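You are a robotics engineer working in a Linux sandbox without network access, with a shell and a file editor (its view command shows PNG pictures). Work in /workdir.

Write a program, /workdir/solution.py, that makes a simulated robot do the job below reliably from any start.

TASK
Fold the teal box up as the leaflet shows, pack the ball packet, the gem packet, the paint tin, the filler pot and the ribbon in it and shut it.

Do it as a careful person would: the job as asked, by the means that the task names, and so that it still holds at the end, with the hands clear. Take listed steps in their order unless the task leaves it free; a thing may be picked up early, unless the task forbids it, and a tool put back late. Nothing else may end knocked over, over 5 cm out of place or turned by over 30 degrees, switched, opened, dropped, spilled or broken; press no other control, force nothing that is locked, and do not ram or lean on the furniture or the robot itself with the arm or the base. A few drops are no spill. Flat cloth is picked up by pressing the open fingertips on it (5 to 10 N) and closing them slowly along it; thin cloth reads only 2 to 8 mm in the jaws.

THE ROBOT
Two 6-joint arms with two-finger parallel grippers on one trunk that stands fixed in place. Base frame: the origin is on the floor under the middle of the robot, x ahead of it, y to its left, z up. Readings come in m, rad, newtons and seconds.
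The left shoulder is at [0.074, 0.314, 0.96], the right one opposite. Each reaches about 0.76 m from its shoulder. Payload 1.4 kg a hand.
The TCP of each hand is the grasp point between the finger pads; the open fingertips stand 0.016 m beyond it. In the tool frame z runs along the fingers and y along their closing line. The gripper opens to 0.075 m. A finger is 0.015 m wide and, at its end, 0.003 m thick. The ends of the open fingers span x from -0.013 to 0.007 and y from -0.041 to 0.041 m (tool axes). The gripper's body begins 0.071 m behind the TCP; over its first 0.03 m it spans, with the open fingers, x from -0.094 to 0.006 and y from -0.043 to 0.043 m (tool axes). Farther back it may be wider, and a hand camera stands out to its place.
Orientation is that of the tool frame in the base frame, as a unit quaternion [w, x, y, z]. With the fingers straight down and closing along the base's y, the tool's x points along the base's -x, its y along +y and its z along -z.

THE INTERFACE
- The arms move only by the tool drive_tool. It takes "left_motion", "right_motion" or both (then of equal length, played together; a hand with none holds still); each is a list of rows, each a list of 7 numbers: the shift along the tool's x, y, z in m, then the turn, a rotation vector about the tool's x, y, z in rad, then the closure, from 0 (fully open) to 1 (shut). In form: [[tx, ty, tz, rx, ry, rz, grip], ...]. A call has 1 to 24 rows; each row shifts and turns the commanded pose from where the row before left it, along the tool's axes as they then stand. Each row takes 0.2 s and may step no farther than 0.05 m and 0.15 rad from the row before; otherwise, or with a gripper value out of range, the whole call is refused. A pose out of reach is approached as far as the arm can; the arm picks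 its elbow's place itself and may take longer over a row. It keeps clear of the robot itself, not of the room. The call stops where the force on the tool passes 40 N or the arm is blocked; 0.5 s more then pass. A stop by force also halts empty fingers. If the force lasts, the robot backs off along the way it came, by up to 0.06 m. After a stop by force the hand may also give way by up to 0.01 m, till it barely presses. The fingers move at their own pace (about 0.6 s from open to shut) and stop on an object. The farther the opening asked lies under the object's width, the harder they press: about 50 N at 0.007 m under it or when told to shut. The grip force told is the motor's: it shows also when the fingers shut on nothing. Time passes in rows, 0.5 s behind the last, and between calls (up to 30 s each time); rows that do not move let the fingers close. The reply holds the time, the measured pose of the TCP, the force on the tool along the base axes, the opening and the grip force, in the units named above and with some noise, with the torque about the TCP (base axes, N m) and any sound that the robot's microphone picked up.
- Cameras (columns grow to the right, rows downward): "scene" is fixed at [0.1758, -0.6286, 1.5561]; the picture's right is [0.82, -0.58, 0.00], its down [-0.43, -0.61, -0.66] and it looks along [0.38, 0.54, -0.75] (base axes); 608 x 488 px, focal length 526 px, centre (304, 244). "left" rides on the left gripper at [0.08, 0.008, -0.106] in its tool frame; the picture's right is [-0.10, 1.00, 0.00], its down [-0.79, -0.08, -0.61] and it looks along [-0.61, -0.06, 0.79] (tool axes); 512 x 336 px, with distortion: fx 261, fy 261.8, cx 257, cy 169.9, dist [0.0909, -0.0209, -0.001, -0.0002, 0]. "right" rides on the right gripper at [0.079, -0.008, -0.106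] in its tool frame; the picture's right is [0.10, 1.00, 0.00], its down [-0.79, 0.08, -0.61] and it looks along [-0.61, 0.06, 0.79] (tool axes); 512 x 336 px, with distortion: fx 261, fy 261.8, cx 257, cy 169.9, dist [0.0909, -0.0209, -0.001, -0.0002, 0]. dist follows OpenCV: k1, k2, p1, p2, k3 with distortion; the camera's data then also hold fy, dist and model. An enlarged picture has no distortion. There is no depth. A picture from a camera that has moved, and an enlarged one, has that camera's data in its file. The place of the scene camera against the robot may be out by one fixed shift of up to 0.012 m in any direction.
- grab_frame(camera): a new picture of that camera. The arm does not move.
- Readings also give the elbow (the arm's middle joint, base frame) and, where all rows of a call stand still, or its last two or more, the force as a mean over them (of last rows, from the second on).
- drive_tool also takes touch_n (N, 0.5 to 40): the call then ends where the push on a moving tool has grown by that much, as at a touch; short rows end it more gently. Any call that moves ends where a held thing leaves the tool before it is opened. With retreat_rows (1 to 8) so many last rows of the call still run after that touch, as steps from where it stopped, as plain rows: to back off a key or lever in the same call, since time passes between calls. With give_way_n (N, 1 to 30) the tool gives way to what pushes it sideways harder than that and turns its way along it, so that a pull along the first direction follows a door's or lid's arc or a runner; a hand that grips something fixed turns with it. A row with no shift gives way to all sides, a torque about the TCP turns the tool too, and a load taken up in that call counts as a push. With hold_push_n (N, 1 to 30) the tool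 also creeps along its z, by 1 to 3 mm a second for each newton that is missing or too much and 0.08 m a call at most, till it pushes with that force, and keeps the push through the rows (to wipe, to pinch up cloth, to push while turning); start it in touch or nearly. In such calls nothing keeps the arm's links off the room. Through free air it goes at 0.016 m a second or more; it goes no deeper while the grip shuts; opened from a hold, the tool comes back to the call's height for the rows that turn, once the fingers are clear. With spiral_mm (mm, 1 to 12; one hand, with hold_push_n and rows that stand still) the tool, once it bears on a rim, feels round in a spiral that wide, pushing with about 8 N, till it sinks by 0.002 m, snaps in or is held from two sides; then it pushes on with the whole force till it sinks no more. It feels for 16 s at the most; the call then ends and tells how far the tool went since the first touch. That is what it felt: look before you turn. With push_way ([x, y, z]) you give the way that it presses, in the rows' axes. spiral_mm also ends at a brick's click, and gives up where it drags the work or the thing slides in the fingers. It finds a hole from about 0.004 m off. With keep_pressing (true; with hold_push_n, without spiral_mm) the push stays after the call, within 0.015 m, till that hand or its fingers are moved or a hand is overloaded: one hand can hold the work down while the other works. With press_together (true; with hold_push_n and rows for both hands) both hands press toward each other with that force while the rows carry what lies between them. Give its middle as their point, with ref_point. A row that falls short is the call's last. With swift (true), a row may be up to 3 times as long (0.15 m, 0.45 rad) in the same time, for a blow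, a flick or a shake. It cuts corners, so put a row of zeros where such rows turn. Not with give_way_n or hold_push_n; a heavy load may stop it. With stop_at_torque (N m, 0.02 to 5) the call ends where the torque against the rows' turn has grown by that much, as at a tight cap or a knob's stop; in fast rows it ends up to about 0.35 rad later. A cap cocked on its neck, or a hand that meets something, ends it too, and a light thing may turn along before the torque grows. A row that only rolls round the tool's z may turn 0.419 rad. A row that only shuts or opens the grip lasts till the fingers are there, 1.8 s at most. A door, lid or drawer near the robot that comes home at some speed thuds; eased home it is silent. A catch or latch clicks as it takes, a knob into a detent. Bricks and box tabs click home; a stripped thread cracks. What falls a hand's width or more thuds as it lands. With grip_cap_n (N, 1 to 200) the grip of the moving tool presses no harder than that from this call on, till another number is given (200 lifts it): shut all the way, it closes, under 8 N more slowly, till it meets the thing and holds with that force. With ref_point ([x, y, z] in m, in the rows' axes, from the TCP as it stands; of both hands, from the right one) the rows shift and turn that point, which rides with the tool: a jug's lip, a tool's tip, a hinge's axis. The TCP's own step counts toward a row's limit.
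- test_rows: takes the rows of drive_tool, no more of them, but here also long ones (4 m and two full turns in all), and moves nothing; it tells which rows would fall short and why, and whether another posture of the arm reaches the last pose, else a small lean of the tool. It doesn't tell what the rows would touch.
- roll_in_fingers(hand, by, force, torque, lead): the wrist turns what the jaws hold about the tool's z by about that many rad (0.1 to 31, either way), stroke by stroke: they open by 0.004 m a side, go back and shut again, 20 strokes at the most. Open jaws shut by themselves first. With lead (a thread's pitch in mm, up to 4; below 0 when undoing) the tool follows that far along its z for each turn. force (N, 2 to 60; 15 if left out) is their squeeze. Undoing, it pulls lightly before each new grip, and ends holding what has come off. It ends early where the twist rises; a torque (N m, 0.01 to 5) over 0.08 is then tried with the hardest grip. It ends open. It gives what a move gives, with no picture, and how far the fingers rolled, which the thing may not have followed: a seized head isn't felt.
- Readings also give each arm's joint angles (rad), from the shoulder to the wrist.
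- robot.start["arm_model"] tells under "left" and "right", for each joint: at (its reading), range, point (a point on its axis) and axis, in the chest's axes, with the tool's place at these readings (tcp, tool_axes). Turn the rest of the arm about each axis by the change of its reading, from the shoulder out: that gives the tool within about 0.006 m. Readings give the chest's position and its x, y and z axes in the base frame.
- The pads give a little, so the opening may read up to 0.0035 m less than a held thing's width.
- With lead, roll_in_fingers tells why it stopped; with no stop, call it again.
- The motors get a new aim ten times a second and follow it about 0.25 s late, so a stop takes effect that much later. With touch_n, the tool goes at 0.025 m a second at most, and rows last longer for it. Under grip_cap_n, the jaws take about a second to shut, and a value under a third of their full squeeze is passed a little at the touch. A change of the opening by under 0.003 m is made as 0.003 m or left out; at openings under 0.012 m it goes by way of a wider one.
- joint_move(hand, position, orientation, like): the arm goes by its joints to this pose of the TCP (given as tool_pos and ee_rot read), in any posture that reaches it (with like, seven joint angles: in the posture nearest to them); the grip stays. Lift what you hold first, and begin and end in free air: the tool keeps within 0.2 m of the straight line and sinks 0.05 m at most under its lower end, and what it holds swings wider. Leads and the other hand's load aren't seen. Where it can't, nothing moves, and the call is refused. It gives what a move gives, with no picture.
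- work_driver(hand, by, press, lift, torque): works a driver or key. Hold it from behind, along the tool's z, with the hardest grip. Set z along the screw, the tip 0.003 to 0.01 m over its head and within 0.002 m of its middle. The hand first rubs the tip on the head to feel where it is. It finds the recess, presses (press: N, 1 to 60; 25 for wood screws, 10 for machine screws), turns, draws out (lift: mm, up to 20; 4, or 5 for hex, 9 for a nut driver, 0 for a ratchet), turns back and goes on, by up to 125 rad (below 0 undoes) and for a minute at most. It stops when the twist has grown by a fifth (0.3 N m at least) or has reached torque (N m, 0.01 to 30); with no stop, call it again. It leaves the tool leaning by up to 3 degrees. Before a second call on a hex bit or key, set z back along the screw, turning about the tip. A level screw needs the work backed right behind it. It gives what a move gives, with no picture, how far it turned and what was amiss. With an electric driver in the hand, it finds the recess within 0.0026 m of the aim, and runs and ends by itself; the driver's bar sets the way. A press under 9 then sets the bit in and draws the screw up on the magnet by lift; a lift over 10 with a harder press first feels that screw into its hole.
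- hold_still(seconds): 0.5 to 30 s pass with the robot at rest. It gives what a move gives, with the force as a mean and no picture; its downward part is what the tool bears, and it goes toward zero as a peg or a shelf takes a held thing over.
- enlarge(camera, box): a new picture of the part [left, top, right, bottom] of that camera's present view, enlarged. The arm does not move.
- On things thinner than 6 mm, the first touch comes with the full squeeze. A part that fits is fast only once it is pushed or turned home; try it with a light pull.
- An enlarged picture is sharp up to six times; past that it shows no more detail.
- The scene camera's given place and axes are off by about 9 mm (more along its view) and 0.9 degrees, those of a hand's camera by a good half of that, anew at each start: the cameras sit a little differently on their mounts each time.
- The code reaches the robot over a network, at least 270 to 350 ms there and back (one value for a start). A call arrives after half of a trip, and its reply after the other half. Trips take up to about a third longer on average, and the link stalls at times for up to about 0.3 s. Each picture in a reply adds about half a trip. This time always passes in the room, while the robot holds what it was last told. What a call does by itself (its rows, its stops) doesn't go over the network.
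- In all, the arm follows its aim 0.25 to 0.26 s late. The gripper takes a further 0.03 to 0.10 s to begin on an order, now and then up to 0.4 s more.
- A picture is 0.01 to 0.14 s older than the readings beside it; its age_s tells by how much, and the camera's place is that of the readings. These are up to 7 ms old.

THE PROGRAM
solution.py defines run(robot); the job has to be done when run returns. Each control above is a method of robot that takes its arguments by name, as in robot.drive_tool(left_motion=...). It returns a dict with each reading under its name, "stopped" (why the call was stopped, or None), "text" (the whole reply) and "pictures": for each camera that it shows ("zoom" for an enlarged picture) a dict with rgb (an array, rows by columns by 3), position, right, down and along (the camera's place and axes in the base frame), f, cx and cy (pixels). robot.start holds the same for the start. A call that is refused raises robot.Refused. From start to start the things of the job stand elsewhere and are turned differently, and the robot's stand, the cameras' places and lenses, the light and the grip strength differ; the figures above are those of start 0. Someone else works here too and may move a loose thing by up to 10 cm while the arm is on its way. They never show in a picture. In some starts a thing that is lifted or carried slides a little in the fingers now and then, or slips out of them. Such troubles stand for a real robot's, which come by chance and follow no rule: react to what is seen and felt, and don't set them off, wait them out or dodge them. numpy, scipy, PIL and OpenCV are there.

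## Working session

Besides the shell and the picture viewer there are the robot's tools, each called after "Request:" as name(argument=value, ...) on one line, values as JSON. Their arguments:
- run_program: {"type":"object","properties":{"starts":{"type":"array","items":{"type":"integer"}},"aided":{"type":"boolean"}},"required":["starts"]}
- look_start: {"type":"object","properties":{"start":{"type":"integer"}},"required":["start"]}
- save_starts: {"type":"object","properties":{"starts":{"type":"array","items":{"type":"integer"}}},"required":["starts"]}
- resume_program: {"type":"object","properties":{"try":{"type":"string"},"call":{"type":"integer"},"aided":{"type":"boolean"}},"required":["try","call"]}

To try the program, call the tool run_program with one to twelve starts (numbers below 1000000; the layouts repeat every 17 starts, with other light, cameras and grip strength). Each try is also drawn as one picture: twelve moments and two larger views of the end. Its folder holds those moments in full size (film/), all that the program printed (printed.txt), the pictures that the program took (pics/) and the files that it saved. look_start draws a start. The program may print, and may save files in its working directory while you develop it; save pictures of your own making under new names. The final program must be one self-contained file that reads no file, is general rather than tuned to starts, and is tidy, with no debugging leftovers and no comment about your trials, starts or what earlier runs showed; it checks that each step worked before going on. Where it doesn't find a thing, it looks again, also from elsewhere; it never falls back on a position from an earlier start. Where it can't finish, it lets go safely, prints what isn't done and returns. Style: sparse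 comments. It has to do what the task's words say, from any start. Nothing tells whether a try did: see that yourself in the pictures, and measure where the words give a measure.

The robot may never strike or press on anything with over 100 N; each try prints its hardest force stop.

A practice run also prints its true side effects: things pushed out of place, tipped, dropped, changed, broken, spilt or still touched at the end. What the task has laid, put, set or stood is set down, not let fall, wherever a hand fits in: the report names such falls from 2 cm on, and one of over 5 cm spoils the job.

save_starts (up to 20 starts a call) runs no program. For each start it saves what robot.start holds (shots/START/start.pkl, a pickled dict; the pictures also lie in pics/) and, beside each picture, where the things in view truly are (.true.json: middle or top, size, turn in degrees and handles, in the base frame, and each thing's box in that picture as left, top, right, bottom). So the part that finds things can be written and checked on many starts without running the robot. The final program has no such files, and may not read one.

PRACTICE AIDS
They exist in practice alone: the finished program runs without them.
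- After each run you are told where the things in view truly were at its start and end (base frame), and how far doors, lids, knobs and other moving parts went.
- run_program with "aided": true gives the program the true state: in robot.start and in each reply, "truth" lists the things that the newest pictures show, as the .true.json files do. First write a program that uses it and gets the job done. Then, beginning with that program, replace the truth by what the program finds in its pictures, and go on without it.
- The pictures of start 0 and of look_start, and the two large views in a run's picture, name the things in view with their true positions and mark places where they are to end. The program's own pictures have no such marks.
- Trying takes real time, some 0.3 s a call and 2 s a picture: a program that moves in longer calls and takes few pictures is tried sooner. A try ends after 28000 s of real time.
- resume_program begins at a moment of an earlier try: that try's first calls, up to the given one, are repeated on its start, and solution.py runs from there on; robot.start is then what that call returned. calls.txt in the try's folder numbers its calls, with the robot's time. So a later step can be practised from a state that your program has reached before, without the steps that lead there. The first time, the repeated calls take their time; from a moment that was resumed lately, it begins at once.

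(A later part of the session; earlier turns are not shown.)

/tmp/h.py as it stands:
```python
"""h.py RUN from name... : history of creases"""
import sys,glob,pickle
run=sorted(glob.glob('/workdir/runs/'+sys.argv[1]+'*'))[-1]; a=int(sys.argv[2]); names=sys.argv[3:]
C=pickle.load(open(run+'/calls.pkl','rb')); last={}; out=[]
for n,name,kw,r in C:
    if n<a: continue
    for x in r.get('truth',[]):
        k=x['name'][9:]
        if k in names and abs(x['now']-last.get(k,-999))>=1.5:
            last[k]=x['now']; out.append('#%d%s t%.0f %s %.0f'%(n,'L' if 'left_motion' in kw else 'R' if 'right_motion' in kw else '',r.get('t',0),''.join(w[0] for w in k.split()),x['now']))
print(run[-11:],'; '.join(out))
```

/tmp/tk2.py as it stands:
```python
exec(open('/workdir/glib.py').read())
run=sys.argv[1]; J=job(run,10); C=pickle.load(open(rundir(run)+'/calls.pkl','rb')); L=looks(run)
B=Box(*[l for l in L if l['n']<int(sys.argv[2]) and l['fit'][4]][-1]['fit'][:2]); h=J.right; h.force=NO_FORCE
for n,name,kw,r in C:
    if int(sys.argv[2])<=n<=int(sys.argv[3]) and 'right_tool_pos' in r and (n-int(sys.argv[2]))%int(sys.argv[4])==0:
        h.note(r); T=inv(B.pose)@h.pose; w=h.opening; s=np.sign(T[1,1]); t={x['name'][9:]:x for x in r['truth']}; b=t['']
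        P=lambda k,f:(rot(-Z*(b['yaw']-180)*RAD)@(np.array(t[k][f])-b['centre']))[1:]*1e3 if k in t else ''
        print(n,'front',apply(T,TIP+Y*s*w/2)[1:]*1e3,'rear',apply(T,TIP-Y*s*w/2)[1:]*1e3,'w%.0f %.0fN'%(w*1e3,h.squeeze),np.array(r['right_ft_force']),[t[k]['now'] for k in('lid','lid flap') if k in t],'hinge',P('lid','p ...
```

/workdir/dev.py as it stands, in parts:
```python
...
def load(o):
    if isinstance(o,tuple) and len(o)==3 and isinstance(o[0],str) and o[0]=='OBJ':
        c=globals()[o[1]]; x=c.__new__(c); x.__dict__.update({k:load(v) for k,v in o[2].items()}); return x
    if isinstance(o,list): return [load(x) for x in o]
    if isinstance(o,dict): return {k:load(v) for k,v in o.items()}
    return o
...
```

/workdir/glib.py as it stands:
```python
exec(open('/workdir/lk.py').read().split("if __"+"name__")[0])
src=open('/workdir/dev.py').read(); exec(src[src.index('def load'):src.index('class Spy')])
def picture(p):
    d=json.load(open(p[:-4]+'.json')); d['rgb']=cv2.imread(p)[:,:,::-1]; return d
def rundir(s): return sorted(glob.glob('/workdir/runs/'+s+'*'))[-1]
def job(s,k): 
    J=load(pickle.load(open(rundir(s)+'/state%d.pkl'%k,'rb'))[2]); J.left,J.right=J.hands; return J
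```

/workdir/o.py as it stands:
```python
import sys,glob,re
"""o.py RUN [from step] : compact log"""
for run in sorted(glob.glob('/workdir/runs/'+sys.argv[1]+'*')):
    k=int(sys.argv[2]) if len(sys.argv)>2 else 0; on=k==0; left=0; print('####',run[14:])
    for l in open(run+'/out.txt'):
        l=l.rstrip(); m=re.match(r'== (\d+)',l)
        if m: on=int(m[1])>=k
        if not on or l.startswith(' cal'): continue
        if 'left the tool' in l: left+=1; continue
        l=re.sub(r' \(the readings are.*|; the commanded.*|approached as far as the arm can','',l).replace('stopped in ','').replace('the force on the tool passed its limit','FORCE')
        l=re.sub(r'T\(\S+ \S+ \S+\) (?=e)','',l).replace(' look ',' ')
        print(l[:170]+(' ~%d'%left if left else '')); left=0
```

```bash
cd /workdir && sed -i "s/; b=t\[''\]/; b=[x for x in r['truth'] if x['name']=='teal box'][0]/" /tmp/tk2.py && python3 /tmp/tk2.py 075_start27 934 939 1; python3 /tmp/h.py 075_start17 440 "right back ear" "lid" "lid flap" "back wall" | cut -c1-1500; python3 o.py 075_start17 7 | cut -c1-140 | head -75
```

```text
935 front [-132.3  198.6] rear [-194.1  156.4] w75 0N [ 2.9 -0.2  1.6] [44.6, 71.3] hinge [-133.   25.] fold [-184.  180.] tilt 0
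936 front [-131.1  195.9] rear [-192.7  153.4] w75 0N [ 6.  -0.3  1. ] [44.6, 71.3] hinge [-133.   25.] fold [-184.  180.] tilt 0
937 front [ 34.4 160.7] rear [-40.2 167.9] w75 1N [ -1.2 -10.7  14.5] [63.0, 71.3] hinge [-115.1   45. ] fold [-32. 186.] tilt 0
938 front [ 38.2 157.1] rear [-36.2 165.7] w75 1N [ -0.5 -13.4  19.9] [62.5, 71.3] hinge [-114.1   46. ] fold [-29. 185.] tilt 0
939 front [ 36.7 155.3] rear [-37.7 164. ] w75 1N [ 3.7 -4.6 14. ] [62.0, 71.3] hinge [-113.1   46. ] fold [-27. 185.] tilt 0
075_start17 #440R t941 l 0; #441R t944 lf 0; #446R t960 rbe 88; #463R t996 l -3; #464R t998 l -0; #517R t1109 l -2; #520R t1116 l 0; #558R t1194 lf 39; #560R t1203 lf 19; #571R t1219 lf 31; #572R t1222 lf 51; #573R t1224 lf 67; #575R t1227 lf 46; #577R t1230 lf 34; #582R t1238 l -2; #585R t1243 lf 41; #588R t1250 lf 90; #591R t1256 lf 116; #593R t1266 lf 89; #594R t1268 lf 68; #617L t1321 bw 3; #694L t1481 rbe 85; #710L t1515 rbe 77; #711L t1516 rbe 74; #712L t1518 rbe 72; #713L t1519 rbe 62; #715L t1523 rbe 71; #791R t1668 lf 72; #792R t1673 lf 49; #792R t1673 l 73; #794R t1683 lf 53; #794R t1683 l 28; #795R t1684 lf 55; #798R t1698 rbe 75; #843R t1788 lf 68; #844R t1791 l 34; #846R t1801 bw 7; #862R t1834 rbe 77; #972R t2049 l 36; #989R t2089 rbe 80; #1100R t2312 l 38
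#### 075_start17
== 7 the back wall #384 t=824
 #402 r n82 0.99 UNSHOWN e(2 -7 -0.5 z0.5) back 6/30
 #405 r n175 0.90 e(0 -10 -0.9 z-0.2) back 29/30
== 8 the wings and the flap #405 t=870
 #448 r n166 0.83 UNSHOWN e(-1 -6 -1.2 z-1.0) back 1/? fw 0/14
 #450 r n211 0.83 UNSHOWN e(-1 -7 -1.0 z-0.5) back -0/? fw 23/?
 #452 r n147 0.78 e(-2 -10 -1.2 z1.1) back 0/? fw 12/?
 #472 r n151 0.81 e(-0 -10 -1.4 z-0.0) fw 86/87
 #491 r n106 0.94 e(0 -11 -0.4 z0.5) fw 92/92
 #508 r n105 0.88 e(-0 -8 0.1 z0.5) nw 16/20
 #527 r n104 0.90 e(1 -8 -1.0 z0.4) nw 73/73
 #544 r n104 0.96 e(1 -12 -1.1 z0.0) nw 92/93
 #565 r n131 0.90 e(1 -11 -1.4 z-1.1) flap 19/19
A pinch is broken off: the card isn't in the fingers
 #579 r n77 0.61 e(4 -1 -1.6 z0.4) flap 32/34
 #599 r n127 0.91 e(2 -11 -1.5 z-0.7) flap 70/68 ~1
== 9 packing #601 t=1277
  #609 ball packet 0.99 z8 [ 1. -6.]
  #631 ball packet 1.00 seat [36. 28.] true in box (36 28 12) yaw 0 tilt 0
  #634 gem packet 0.95 z8 [-1. -9.]
  #655 gem packet 0.99 seat [-37.  -4.] true in box (-37 -5 11) yaw -1 tilt 0
  #657 paint tin 0.98 z8 [-1. -8.]
  #680 paint tin 1.00 seat [-27.  36.] true in box (-30 36 12) yaw -41 tilt 0
  #682 filler pot 0.98 z8 [-6. -7.]
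  #704 filler pot 0.97 seat [-24. -63.] true in box (-25 -64 12) yaw -42 tilt 0
  #707 filler pot 0.83 seat [-17. -60.] true in box (-25 -64 12) yaw -42 tilt 0
  #709 filler pot 0.99 seat [-19. -60.] true in box (-25 -64 12) yaw -42 tilt 0
  #732 filler pot 1.00 seat [-22. -53.] true in box (-22 -52 12) yaw -82 tilt 0
  #735 ribbon 1.00 z8 [ 1. -8.]
  #759 ribbon 1.00 seat [ 31. -32.] true in box (31 -31 11) yaw 48 tilt 0
  #762 ball packet 0.99 seat [36. 28.] true in box (37 28 12) yaw 0 tilt 0
  #765 gem packet 0.84 seat [-37.  -5.] true in box (-37 -5 11) yaw -1 tilt 0
  #768 paint tin 1.00 seat [-28.  36.] true in box (-30 36 12) yaw -41 tilt 0
  #771 filler pot 1.00 seat [-22. -52.] true in box (-22 -52 12) yaw -82 tilt 0
  #774 ribbon 1.00 seat [ 31. -31.] true in box (31 -31 11) yaw 48 tilt 0
== 10 shutting the lid #774 t=1635
  #784 steady [-44.5  78.5  51.1] T(0.423 -0.024 3) top 81 inner 98 near 91 nbe 71 fbe 87
 #797 r n91 0.61 UNSHOWN e(-5 -11 -1.1 z-0.8) back 28/? lid 7/28 flap 58/55
 #799 r n324 0.76 e(-1 -8 -1.0 z-0.0) back 12/? lid 24/? flap 58/55 nbe 88/75
  #799 prop T(0.424 -0.027 4) top 81 inner 98 flap 55 nbe 75
  #806 lag -0.0003 T(0.424 -0.027 4) top 81 inner 98 nbe 76 fbe 87
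  #809 tuck (66, 0, 66, 34) T(0.424 -0.027 4) top 81 inner 98 nbe 76 fbe 87
  #812 tuck (67, -4, 83, 28) T(0.424 -0.027 4) top 81 inner 98 nbe 76 fbe 87
  #815 tuck (69, -7, 100, 25) T(0.424 -0.027 4) top 81 inner 98 nbe 76 fbe 87
  #818 tuck (71, -9, 114, 25) T(0.424 -0.027 4) top 81 inner 98 nbe 76 fbe 87
  #821 tuck (74, -10, 117, 24) T(0.424 -0.027 4) top 81 inner 98 nbe 76 fbe 87
  #824 tuck (78, -10, 117, 24) T(0.424 -0.027 4) top 81 inner 98 nbe 76 fbe 87
  #827 tuck (82, -10, 116, 20) T(0.424 -0.027 4) top 81 inner 98 nbe 76 fbe 87
  #827 lag -0.0051 T(0.424 -0.027 4) top 81 inner 98 nbe 76 fbe 87
  #831 lag 0.0013 T(0.424 -0.027 4) top 81 inner 98 nbe 76 fbe 87
  #833 lag -0.0003 T(0.424 -0.027 4) top 81 inner 98 nbe 76 fbe 87
  #835 lag 0.0001 T(0.424 -0.027 4) top 81 inner 98 nbe 76 fbe 87
  #836 lag 0.0001 T(0.424 -0.027 4) top 81 inner 98 nbe 76 fbe 87
 #845 r n246 0.78 e(1 -11 -1.1 z-0.9) back 10/? lid 31/34 flap 70/68 nbe 87/76
 #845 r n144 0.72 e(0 -7 -1.2 z-0.3) front 94/90 lid 88/34 flap 89/68 nbe 88/76 nw 89/92
Trouble with shutting the lid: the lid doesn't stay shut
  #857 steady [-42.3  77.9  51.2] T(0.424 -0.033 5) top 81 inner 98 nbe 76 fbe 87
  #857 prop T(0.424 -0.033 5) top 81 inner 98 nbe 76 fbe 87
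  #864 lag 0.0 T(0.424 -0.033 5) top 81 inner 98 nbe 77 fbe 87
  #866 tuck (66, 0, 66, 34) T(0.424 -0.033 5) top 81 inner 98 nbe 77 fbe 87
  #869 tuck (67, -4, 83, 28) T(0.424 -0.033 5) top 81 inner 98 nbe 77 fbe 87
  #872 tuck (69, -7, 100, 25) T(0.424 -0.033 5) top 81 inner 98 nbe 77 fbe 87
  #873 tuck (71, -9, 114, 25) T(0.424 -0.033 5) top 81 inner 98 nbe 77 fbe 87
  #876 tuck (74, -10, 117, 24) T(0.424 -0.033 5) top 81 inner 98 nbe 77 fbe 87
  #879 tuck (78, -10, 117, 24) T(0.424 -0.033 5) top 81 inner 98 nbe 77 fbe 87
  #882 tuck (82, -10, 116, 20) T(0.424 -0.033 5) top 81 inner 98 nbe 77 fbe 87
  #882 lag 0.0011 T(0.424 -0.033 5) top 81 inner 98 nbe 77 fbe 87
  #886 lag 0.0012 T(0.424 -0.033 5) top 81 inner 98 nbe 77 fbe 87
  #888 lag 0.0013 T(0.424 -0.033 5) top 81 inner 98 nbe 77 fbe 87
  #890 lag 0.0073 T(0.424 -0.033 5) top 81 inner 98 nbe 77 fbe 87
  #892 lag 0.0095 T(0.424 -0.033 5) top 82 inner 98 nbe 77 fbe 87
Trouble with shutting the lid: the lid doesn't go down
 #901 r n253 0.78 e(2 -11 -0.8 z-0.8) back 9/? lid 33/35 flap 70/68 nbe 87/77
 #901 r n140 0.70 e(2 -11 -1.0 z-0.2) lid 92/35 flap 89/68 nbe 87/77 nw 89/92
```

```bash
cd /workdir && cat > /tmp/bx.py <<'E'
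"""bx.py RUN a b hand name: per call: box pose, crease, opening"""
import sys,glob,pickle,numpy as np
np.set_printoptions(suppress=True,precision=0,linewidth=200)
run=sorted(glob.glob('/workdir/runs/'+sys.argv[1]+'*'))[-1]; a,b=int(sys.argv[2]),int(sys.argv[3]); h=sys.argv[4]; names=sys.argv[5:]
for n,name,kw,r in pickle.load(open(run+'/calls.pkl','rb')):
    if a<=n<=b and h+'_tool_pos' in r:
        t={x['name']:x for x in r.get('truth',[])}; B=t.get('teal box'); m=kw.get(h+'_motion')
        print(n,name[:4],'%2d'%len(m) if m else '  ','cap%d'%kw['grip_cap_n'] if kw.get('grip_cap_n',200)<200 else '','g%.0f'%(75*(1-m[-1][6])) if m else '',np.array(r[h+'_tool_pos'])*1e3,'w%.1f %.0fN'%(r[h+'_gripper_width']*1e3,r[h+'_gripper_force']),np.array(r[h+'_ft_force']),(np.array(B['centre'])*1e3,round(B['yaw']%360-180),B['tilt']) if B else '',[t['teal box '+k]['now'] if 'teal box '+k in t else None for k in names],'STOP' if r.get('stopped') else '')
E
python3 /tmp/bx.py 075_start32 36 200 right "left side" | sed 's/array//;s/driv//' | awk 'NR<=20 || (NR>68 && NR<145)' | cut -c1-120
```

```text
37  22  g75 [475. -94. 848.] w74.9 0N [-4. -4.  0.] (([ 363., -133.,  741.]), 16, 0) [-0.0] 
39   2  g62 [471. -93. 793.] w61.9 0N [-2. -1. -1.] (([ 363., -133.,  741.]), 16, 0) [-0.0] 
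40   1  g62 [472. -91. 790.] w61.9 0N [2. 0. 0.] (([ 363., -133.,  741.]), 16, 0) [-0.0] 
41   2  g62 [471. -91. 764.] w61.9 0N [-5. -4.  1.] (([ 363., -133.,  741.]), 16, 0) [-0.0] 
42   1  g62 [471. -91. 764.] w61.9 0N [ 2.  1. -0.] (([ 363., -133.,  741.]), 16, 0) [-0.0] 
43   1  g62 [470. -92. 763.] w61.9 0N [-2.  0.  1.] (([ 363., -133.,  741.]), 16, 0) [-0.0] 
44   2  g62 [471. -92. 759.] w61.9 0N [-1. -1.  5.] (([ 363., -133.,  741.]), 16, 0) [-0.0] 
45   7  g62 [468. -90. 754.] w61.9 0N [ 1.  0. 21.] (([ 363., -133.,  741.]), 16, 0) [-0.0] 
46   6 cap8 g48 [468. -89. 754.] w51.5 6N [ 3.  1. 20.] (([ 365., -132.,  742.]), 16, 0) [0.0] 
47   3  g48 [468. -89. 754.] w50.2 16N [ 2.  1. 20.] (([ 365., -132.,  742.]), 16, 0) [0.4] 
48  11  g48 [443. -94. 778.] w47.3 0N [4. 2. 9.] (([ 358., -136.,  741.]), 18, 0) [2.1] 
49 hold      [443. -95. 778.] w47.6 0N [4. 1. 9.] (([ 357., -136.,  741.]), 18, 0) [2.1] 
50   7  g75 [450. -94. 785.] w74.4 0N [2. 2. 7.] (([ 354., -137.,  741.]), 18, 0) [2.1] 
51   9  g75 [472. -88. 769.] w74.9 0N [-5. -3.  1.] (([ 352., -138.,  742.]), 18, 0) [2.1] 
52   1  g75 [472. -89. 769.] w74.9 0N [-3. -2.  0.] (([ 352., -138.,  742.]), 18, 0) [2.1] 
53   4  g75 [472. -90. 837.] w74.9 0N [-1. -1. -2.] (([ 352., -138.,  742.]), 18, 0) [2.1] 
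54   1  g75 [474. -89. 841.] w74.9 0N [-0. -0.  0.] (([ 352., -138.,  742.]), 18, 0) [2.1] 
56   2  g62 [460. -95. 794.] w61.9 0N [3. 3. 1.] (([ 352., -138.,  742.]), 18, 0) [2.1] 
57   1  g62 [458. -96. 789.] w61.9 0N [-2. -1.  0.] (([ 352., -138.,  742.]), 18, 0) [2.1] 
58   2  g62 [460. -95. 766.] w61.9 0N [-2. -0.  1.] (([ 352., -138.,  742.]), 18, 0) [2.1] 
110   2  g62 [ 426. -102.  792.] w61.9 0N [0. 1. 1.] (([ 319., -148.,  741.]), 17, 0) [6.3] 
111   1  g62 [ 426. -104.  789.] w61.9 0N [-4. -1.  0.] (([ 319., -148.,  741.]), 17, 0) [6.3] 
112   2  g62 [ 427. -102.  765.] w61.9 0N [-0.  1.  1.] (([ 319., -148.,  741.]), 17, 0) [6.3] 
113   1  g62 [ 425. -104.  762.] w61.9 0N [-5. -3.  1.] (([ 319., -148.,  741.]), 17, 0) [6.3] 
114   1  g62 [ 426. -104.  762.] w61.9 0N [ 2.  2. -1.] (([ 319., -148.,  741.]), 17, 0) [6.3] 
115   2  g62 [ 427. -104.  759.] w61.9 0N [-0.  0.  3.] (([ 319., -148.,  741.]), 17, 0) [6.3] 
116   7  g62 [ 423. -104.  753.] w61.6 0N [-0.  0. 24.] (([ 319., -148.,  741.]), 17, 0) [6.3] 
117   6 cap8 g48 [ 423. -104.  753.] w51.2 10N [ 3.  2. 22.] (([ 321., -147.,  742.]), 17, 0) [6.4] 
118   3  g47 [ 422. -104.  753.] w51.2 21N [ 4.  2. 23.] (([ 321., -147.,  741.]), 17, 0) [6.8] 
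119  11  g47 [ 400. -107.  779.] w48.4 6N [3. 2. 9.] (([ 316., -149.,  741.]), 17, 0) [44.0] 
120 hold      [ 400. -107.  779.] w48.4 6N [ 3.  2. 10.] (([ 316., -149.,  741.]), 17, 0) [44.0] 
121   7  g75 [ 408. -107.  785.] w74.4 0N [2. 2. 9.] (([ 313., -151.,  741.]), 17, 0) [21.6] 
122   9  g75 [ 432. -103.  768.] w74.9 0N [-5. -2.  1.] (([ 313., -151.,  742.]), 17, 0) [21.6] 
123   1  g75 [ 433. -103.  768.] w74.9 0N [-1. -0.  0.] (([ 313., -151.,  742.]), 17, 0) [21.6] 
124   4  g75 [ 434. -105.  838.] w74.9 0N [ 0. -0. -3.] (([ 313., -151.,  742.]), 17, 0) [21.6] 
125   1  g75 [ 433. -103.  840.] w74.9 0N [-1. -1. -1.] (([ 313., -151.,  742.]), 17, 0) [21.6] 
127   1  g61 [ 420. -109.  822.] w61.1 0N [4. 1. 0.] (([ 313., -151.,  742.]), 17, 0) [21.6] 
128   1  g61 [ 418. -108.  820.] w61.1 0N [ 2.  1. -1.] (([ 313., -151.,  742.]), 17, 0) [21.6] 
129   4  g61 [ 416. -107.  771.] w61.1 0N [0. 1. 0.] (([ 313., -151.,  742.]), 17, 0) [21.6] 
130   1  g61 [ 413. -109.  763.] w61.1 0N [-2. -0.  1.] (([ 313., -151.,  742.]), 17, 0) [21.6] 
131   1  g61 [ 417. -107.  766.] w61.1 0N [-1. -1. -0.] (([ 313., -151.,  742.]), 17, 0) [21.6] 
132   2  g61 [ 416. -106.  761.] w61.1 0N [-3. -1.  3.] (([ 313., -151.,  741.]), 17, 0) [21.6] 
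133   2  g61 [ 416. -107.  760.] w61.1 0N [1. 1. 6.] (([ 313., -151.,  741.]), 17, 0) [21.6] 
134   7  g26 [ 417. -106.  771.] w27.6 12N [1. 1. 8.] (([ 310., -152.,  741.]), 17, 0) [36.2] 
135  15 cap15 g0 [ 392. -115.  784.] w14.8 13N [ 2. -0.  2.] (([ 289., -162.,  741.]), 18, 0) [53.7] 
136   1 cap15 g0 [ 392. -116.  785.] w14.3 10N [-1. -3.  0.] (([ 289., -162.,  742.]), 18, 0) [55.0] 
137   3  g0 [ 385. -119.  791.] w6.8 20N [0. 1. 4.] (([ 291., -161.,  741.]), 17, 0) [71.7] 
138   3  g37 [ 394. -114.  791.] w36.7 0N [-0. -1.  0.] (([ 279., -167.,  742.]), 19, 0) [34.0] 
139   1  g37 [ 394. -114.  791.] w36.7 0N [-1.  0. -0.] (([ 279., -167.,  742.]), 19, 0) [34.0] 
140   4  g75 [ 425. -104.  842.] w74.6 0N [-3. -3.  0.] (([ 279., -167.,  742.]), 19, 0) [34.0] 
141   1  g75 [ 424. -104.  844.] w74.6 0N [-6. -3. -0.] (([ 279., -167.,  742.]), 19, 0) [34.0] 
143   5  g75 [ 391. -119.  843.] w74.6 0N [4. 1. 1.] (([ 279., -167.,  742.]), 19, 0) [34.0] 
145   1  g56 [ 384. -119.  825.] w55.6 0N [1. 1. 0.] (([ 279., -167.,  742.]), 19, 0) [34.0] 
146   1  g56 [ 379. -119.  821.] w55.6 0N [1. 1. 0.] (([ 279., -167.,  742.]), 19, 0) [34.0] 
147   4  g56 [ 378. -119.  765.] w55.6 0N [-1. -0.  1.] (([ 279., -167.,  742.]), 19, 0) [34.0] 
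148   1  g56 [ 378. -120.  765.] w55.6 0N [ 2.  2. -2.] (([ 279., -167.,  742.]), 19, 0) [34.0] 
149   2  g56 [ 376. -120.  761.] w55.6 0N [-2.  0.  2.] (([ 279., -167.,  741.]), 19, 0) [34.0] 
150   2  g56 [ 375. -119.  760.] w55.6 0N [-2. -1.  7.] (([ 279., -167.,  741.]), 19, 0) [34.0] 
151   3  g38 [ 374. -120.  764.] w38.2 0N [0. 0. 0.] (([ 275., -169.,  742.]), 19, 0) [38.6] STOP
152   1  g38 [ 372. -122.  762.] w37.7 1N [-3. -2. 11.] (([ 273., -170.,  741.]), 19, 0) [39.1] 
153  16 cap15 g0 [ 355. -128.  776.] w2.6 13N [4. 1. 3.] (([ 275., -170.,  741.]), 19, 0) [88.0] 
154   1 cap15 g0 [ 355. -129.  776.] w2.6 13N [-3. -3.  2.] (([ 275., -170.,  742.]), 19, 0) [88.1] 
155   3  g0 [ 355. -129.  777.] w2.6 13N [-1. -1.  1.] (([ 275., -170.,  742.]), 19, 0) [88.1] 
156  16  g0 [ 333. -136.  780.] w2.6 13N [2. 1. 0.] (([ 272., -173.,  742.]), 19, 0) [117.9] 
157 hold      [ 333. -136.  780.] w2.6 13N [2. 1. 1.] (([ 272., -173.,  742.]), 19, 0) [118.1] 
158   8  g0 [ 354. -131.  776.] w2.6 13N [-4. -2.  3.] (([ 274., -170.,  742.]), 19, 0) [89.0] 
159   3  g40 [ 357. -128.  777.] w39.8 0N [0. 1. 0.] (([ 274., -170.,  742.]), 19, 0) [69.0] 
160   1  g40 [ 357. -128.  777.] w39.8 0N [-1.  1.  0.] (([ 274., -170.,  742.]), 19, 0) [69.0] 
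161   4  g75 [ 384. -117.  840.] w74.6 0N [-2. -2.  0.] (([ 274., -170.,  742.]), 19, 0) [69.0] 
162 join      [ 385. -116.  841.] w74.6 0N [0. 0. 1.] (([ 274., -170.,  742.]), 19, 0) [69.0] 
163   1  g75 [ 388. -117.  843.] w74.6 0N [-2. -1.  2.] (([ 274., -170.,  742.]), 19, 0) [69.0] 
165   2  g31 [ 364. -130.  820.] w31.2 0N [ 4.  3. -1.] (([ 274., -170.,  742.]), 19, 0) [69.0] 
166   1  g31 [ 362. -129.  819.] w31.2 0N [ 2.  0. -0.] (([ 274., -170.,  742.]), 19, 0) [69.0] 
167   4  g31 [ 364. -128.  769.] w31.2 0N [2. 2. 1.] (([ 274., -170.,  742.]), 19, 0) [69.0] 
168   1  g31 [ 360. -130.  765.] w31.2 0N [-0. -1. -0.] (([ 274., -170.,  742.]), 19, 0) [69.0] 
169   1  g31 [ 361. -130.  765.] w31.2 0N [-1. -2.  0.] (([ 274., -170.,  742.]), 19, 0) [69.0] 
170   2  g31 [ 361. -130.  760.] w31.2 0N [-2.  0.  3.] (([ 274., -170.,  741.]), 19, 0) [69.0] 
171   2  g31 [ 359. -128.  760.] w31.2 0N [ 0. -0.  8.] (([ 274., -170.,  741.]), 19, 0) [69.0] 
172  19 cap15 g0 [ 348. -136.  773.] w2.6 18N [ 1.  1. -1.] (([ 267., -174.,  746.]), 19, 3) [84.5] 
173   1 cap15 g0 [ 351. -135.  779.] w2.6 18N [ 3.  2. -3.] (([ 271., -173.,  748.]), 19, 5) [83.8] 
174   3  g0 [ 351. -135.  778.] w2.1 53N [-1.  0. -1.] (([ 271., -173.,  748.]), 19, 5) [83.8] 
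175  16  g0 [ 330. -139.  785.] w2.1 53N [ 2.  0. -1.] (([ 262., -176.,  749.]), 19, 5) [110.1] 
176 hold      [ 330. -140.  784.] w2.1 53N [ 2.  0. -1.] (([ 262., -176.,  749.]), 19, 5) [110.1] 
177   8  g0 [ 352. -132.  783.] w2.1 53N [-2. -0.  0.] (([ 272., -169.,  751.]), 19, 6) [83.6] 
178   3  g40 [ 354. -131.  783.] w40.0 0N [-1. -0.  1.] (([ 270., -169.,  742.]), 19, 0) [69.0] 
179   1  g40 [ 354. -131.  783.] w40.0 0N [-1. -1.  0.] (([ 270., -169.,  742.]), 19, 0) [69.0] 
180   4  g75 [ 384. -120.  842.] w74.9 0N [-3. -2.  0.] (([ 270., -169.,  742.]), 19, 0) [69.0] 
181   1  g75 [ 384. -121.  843.] w74.9 0N [-3. -1. -1.] (([ 270., -169.,  742.]), 19, 0) [69.0] 
183   2  g31 [ 360. -127.  820.] w30.9 0N [2. 1. 0.] (([ 270., -169.,  742.]), 19, 0) [69.0] 
184   1  g31 [ 359. -127.  821.] w30.9 0N [ 1.  1. -3.] (([ 270., -169.,  742.]), 19, 0) [69.0] 
185   4  g31 [ 360. -125.  770.] w30.9 0N [-1. -0.  1.] (([ 270., -169.,  742.]), 19, 0) [69.0] 
186   1  g31 [ 358. -127.  765.] w30.9 0N [-2. -1.  1.] (([ 270., -169.,  742.]), 19, 0) [69.0] 
187   1  g31 [ 358. -128.  765.] w30.9 0N [-4. -2.  1.] (([ 270., -169.,  742.]), 19, 0) [69.0] 
188   2  g31 [ 358. -127.  760.] w30.9 0N [-3. -1.  4.] (([ 270., -169.,  741.]), 19, 0) [69.0] 
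189   2  g31 [ 357. -126.  760.] w30.9 0N [-4. -2.  7.] (([ 270., -169.,  741.]), 19, 0) [69.0] 
190  19 cap15 g0 [ 345. -132.  775.] w2.6 18N [ 4.  2. -2.] (([ 265., -171.,  747.]), 19, 4) [83.6] 
```

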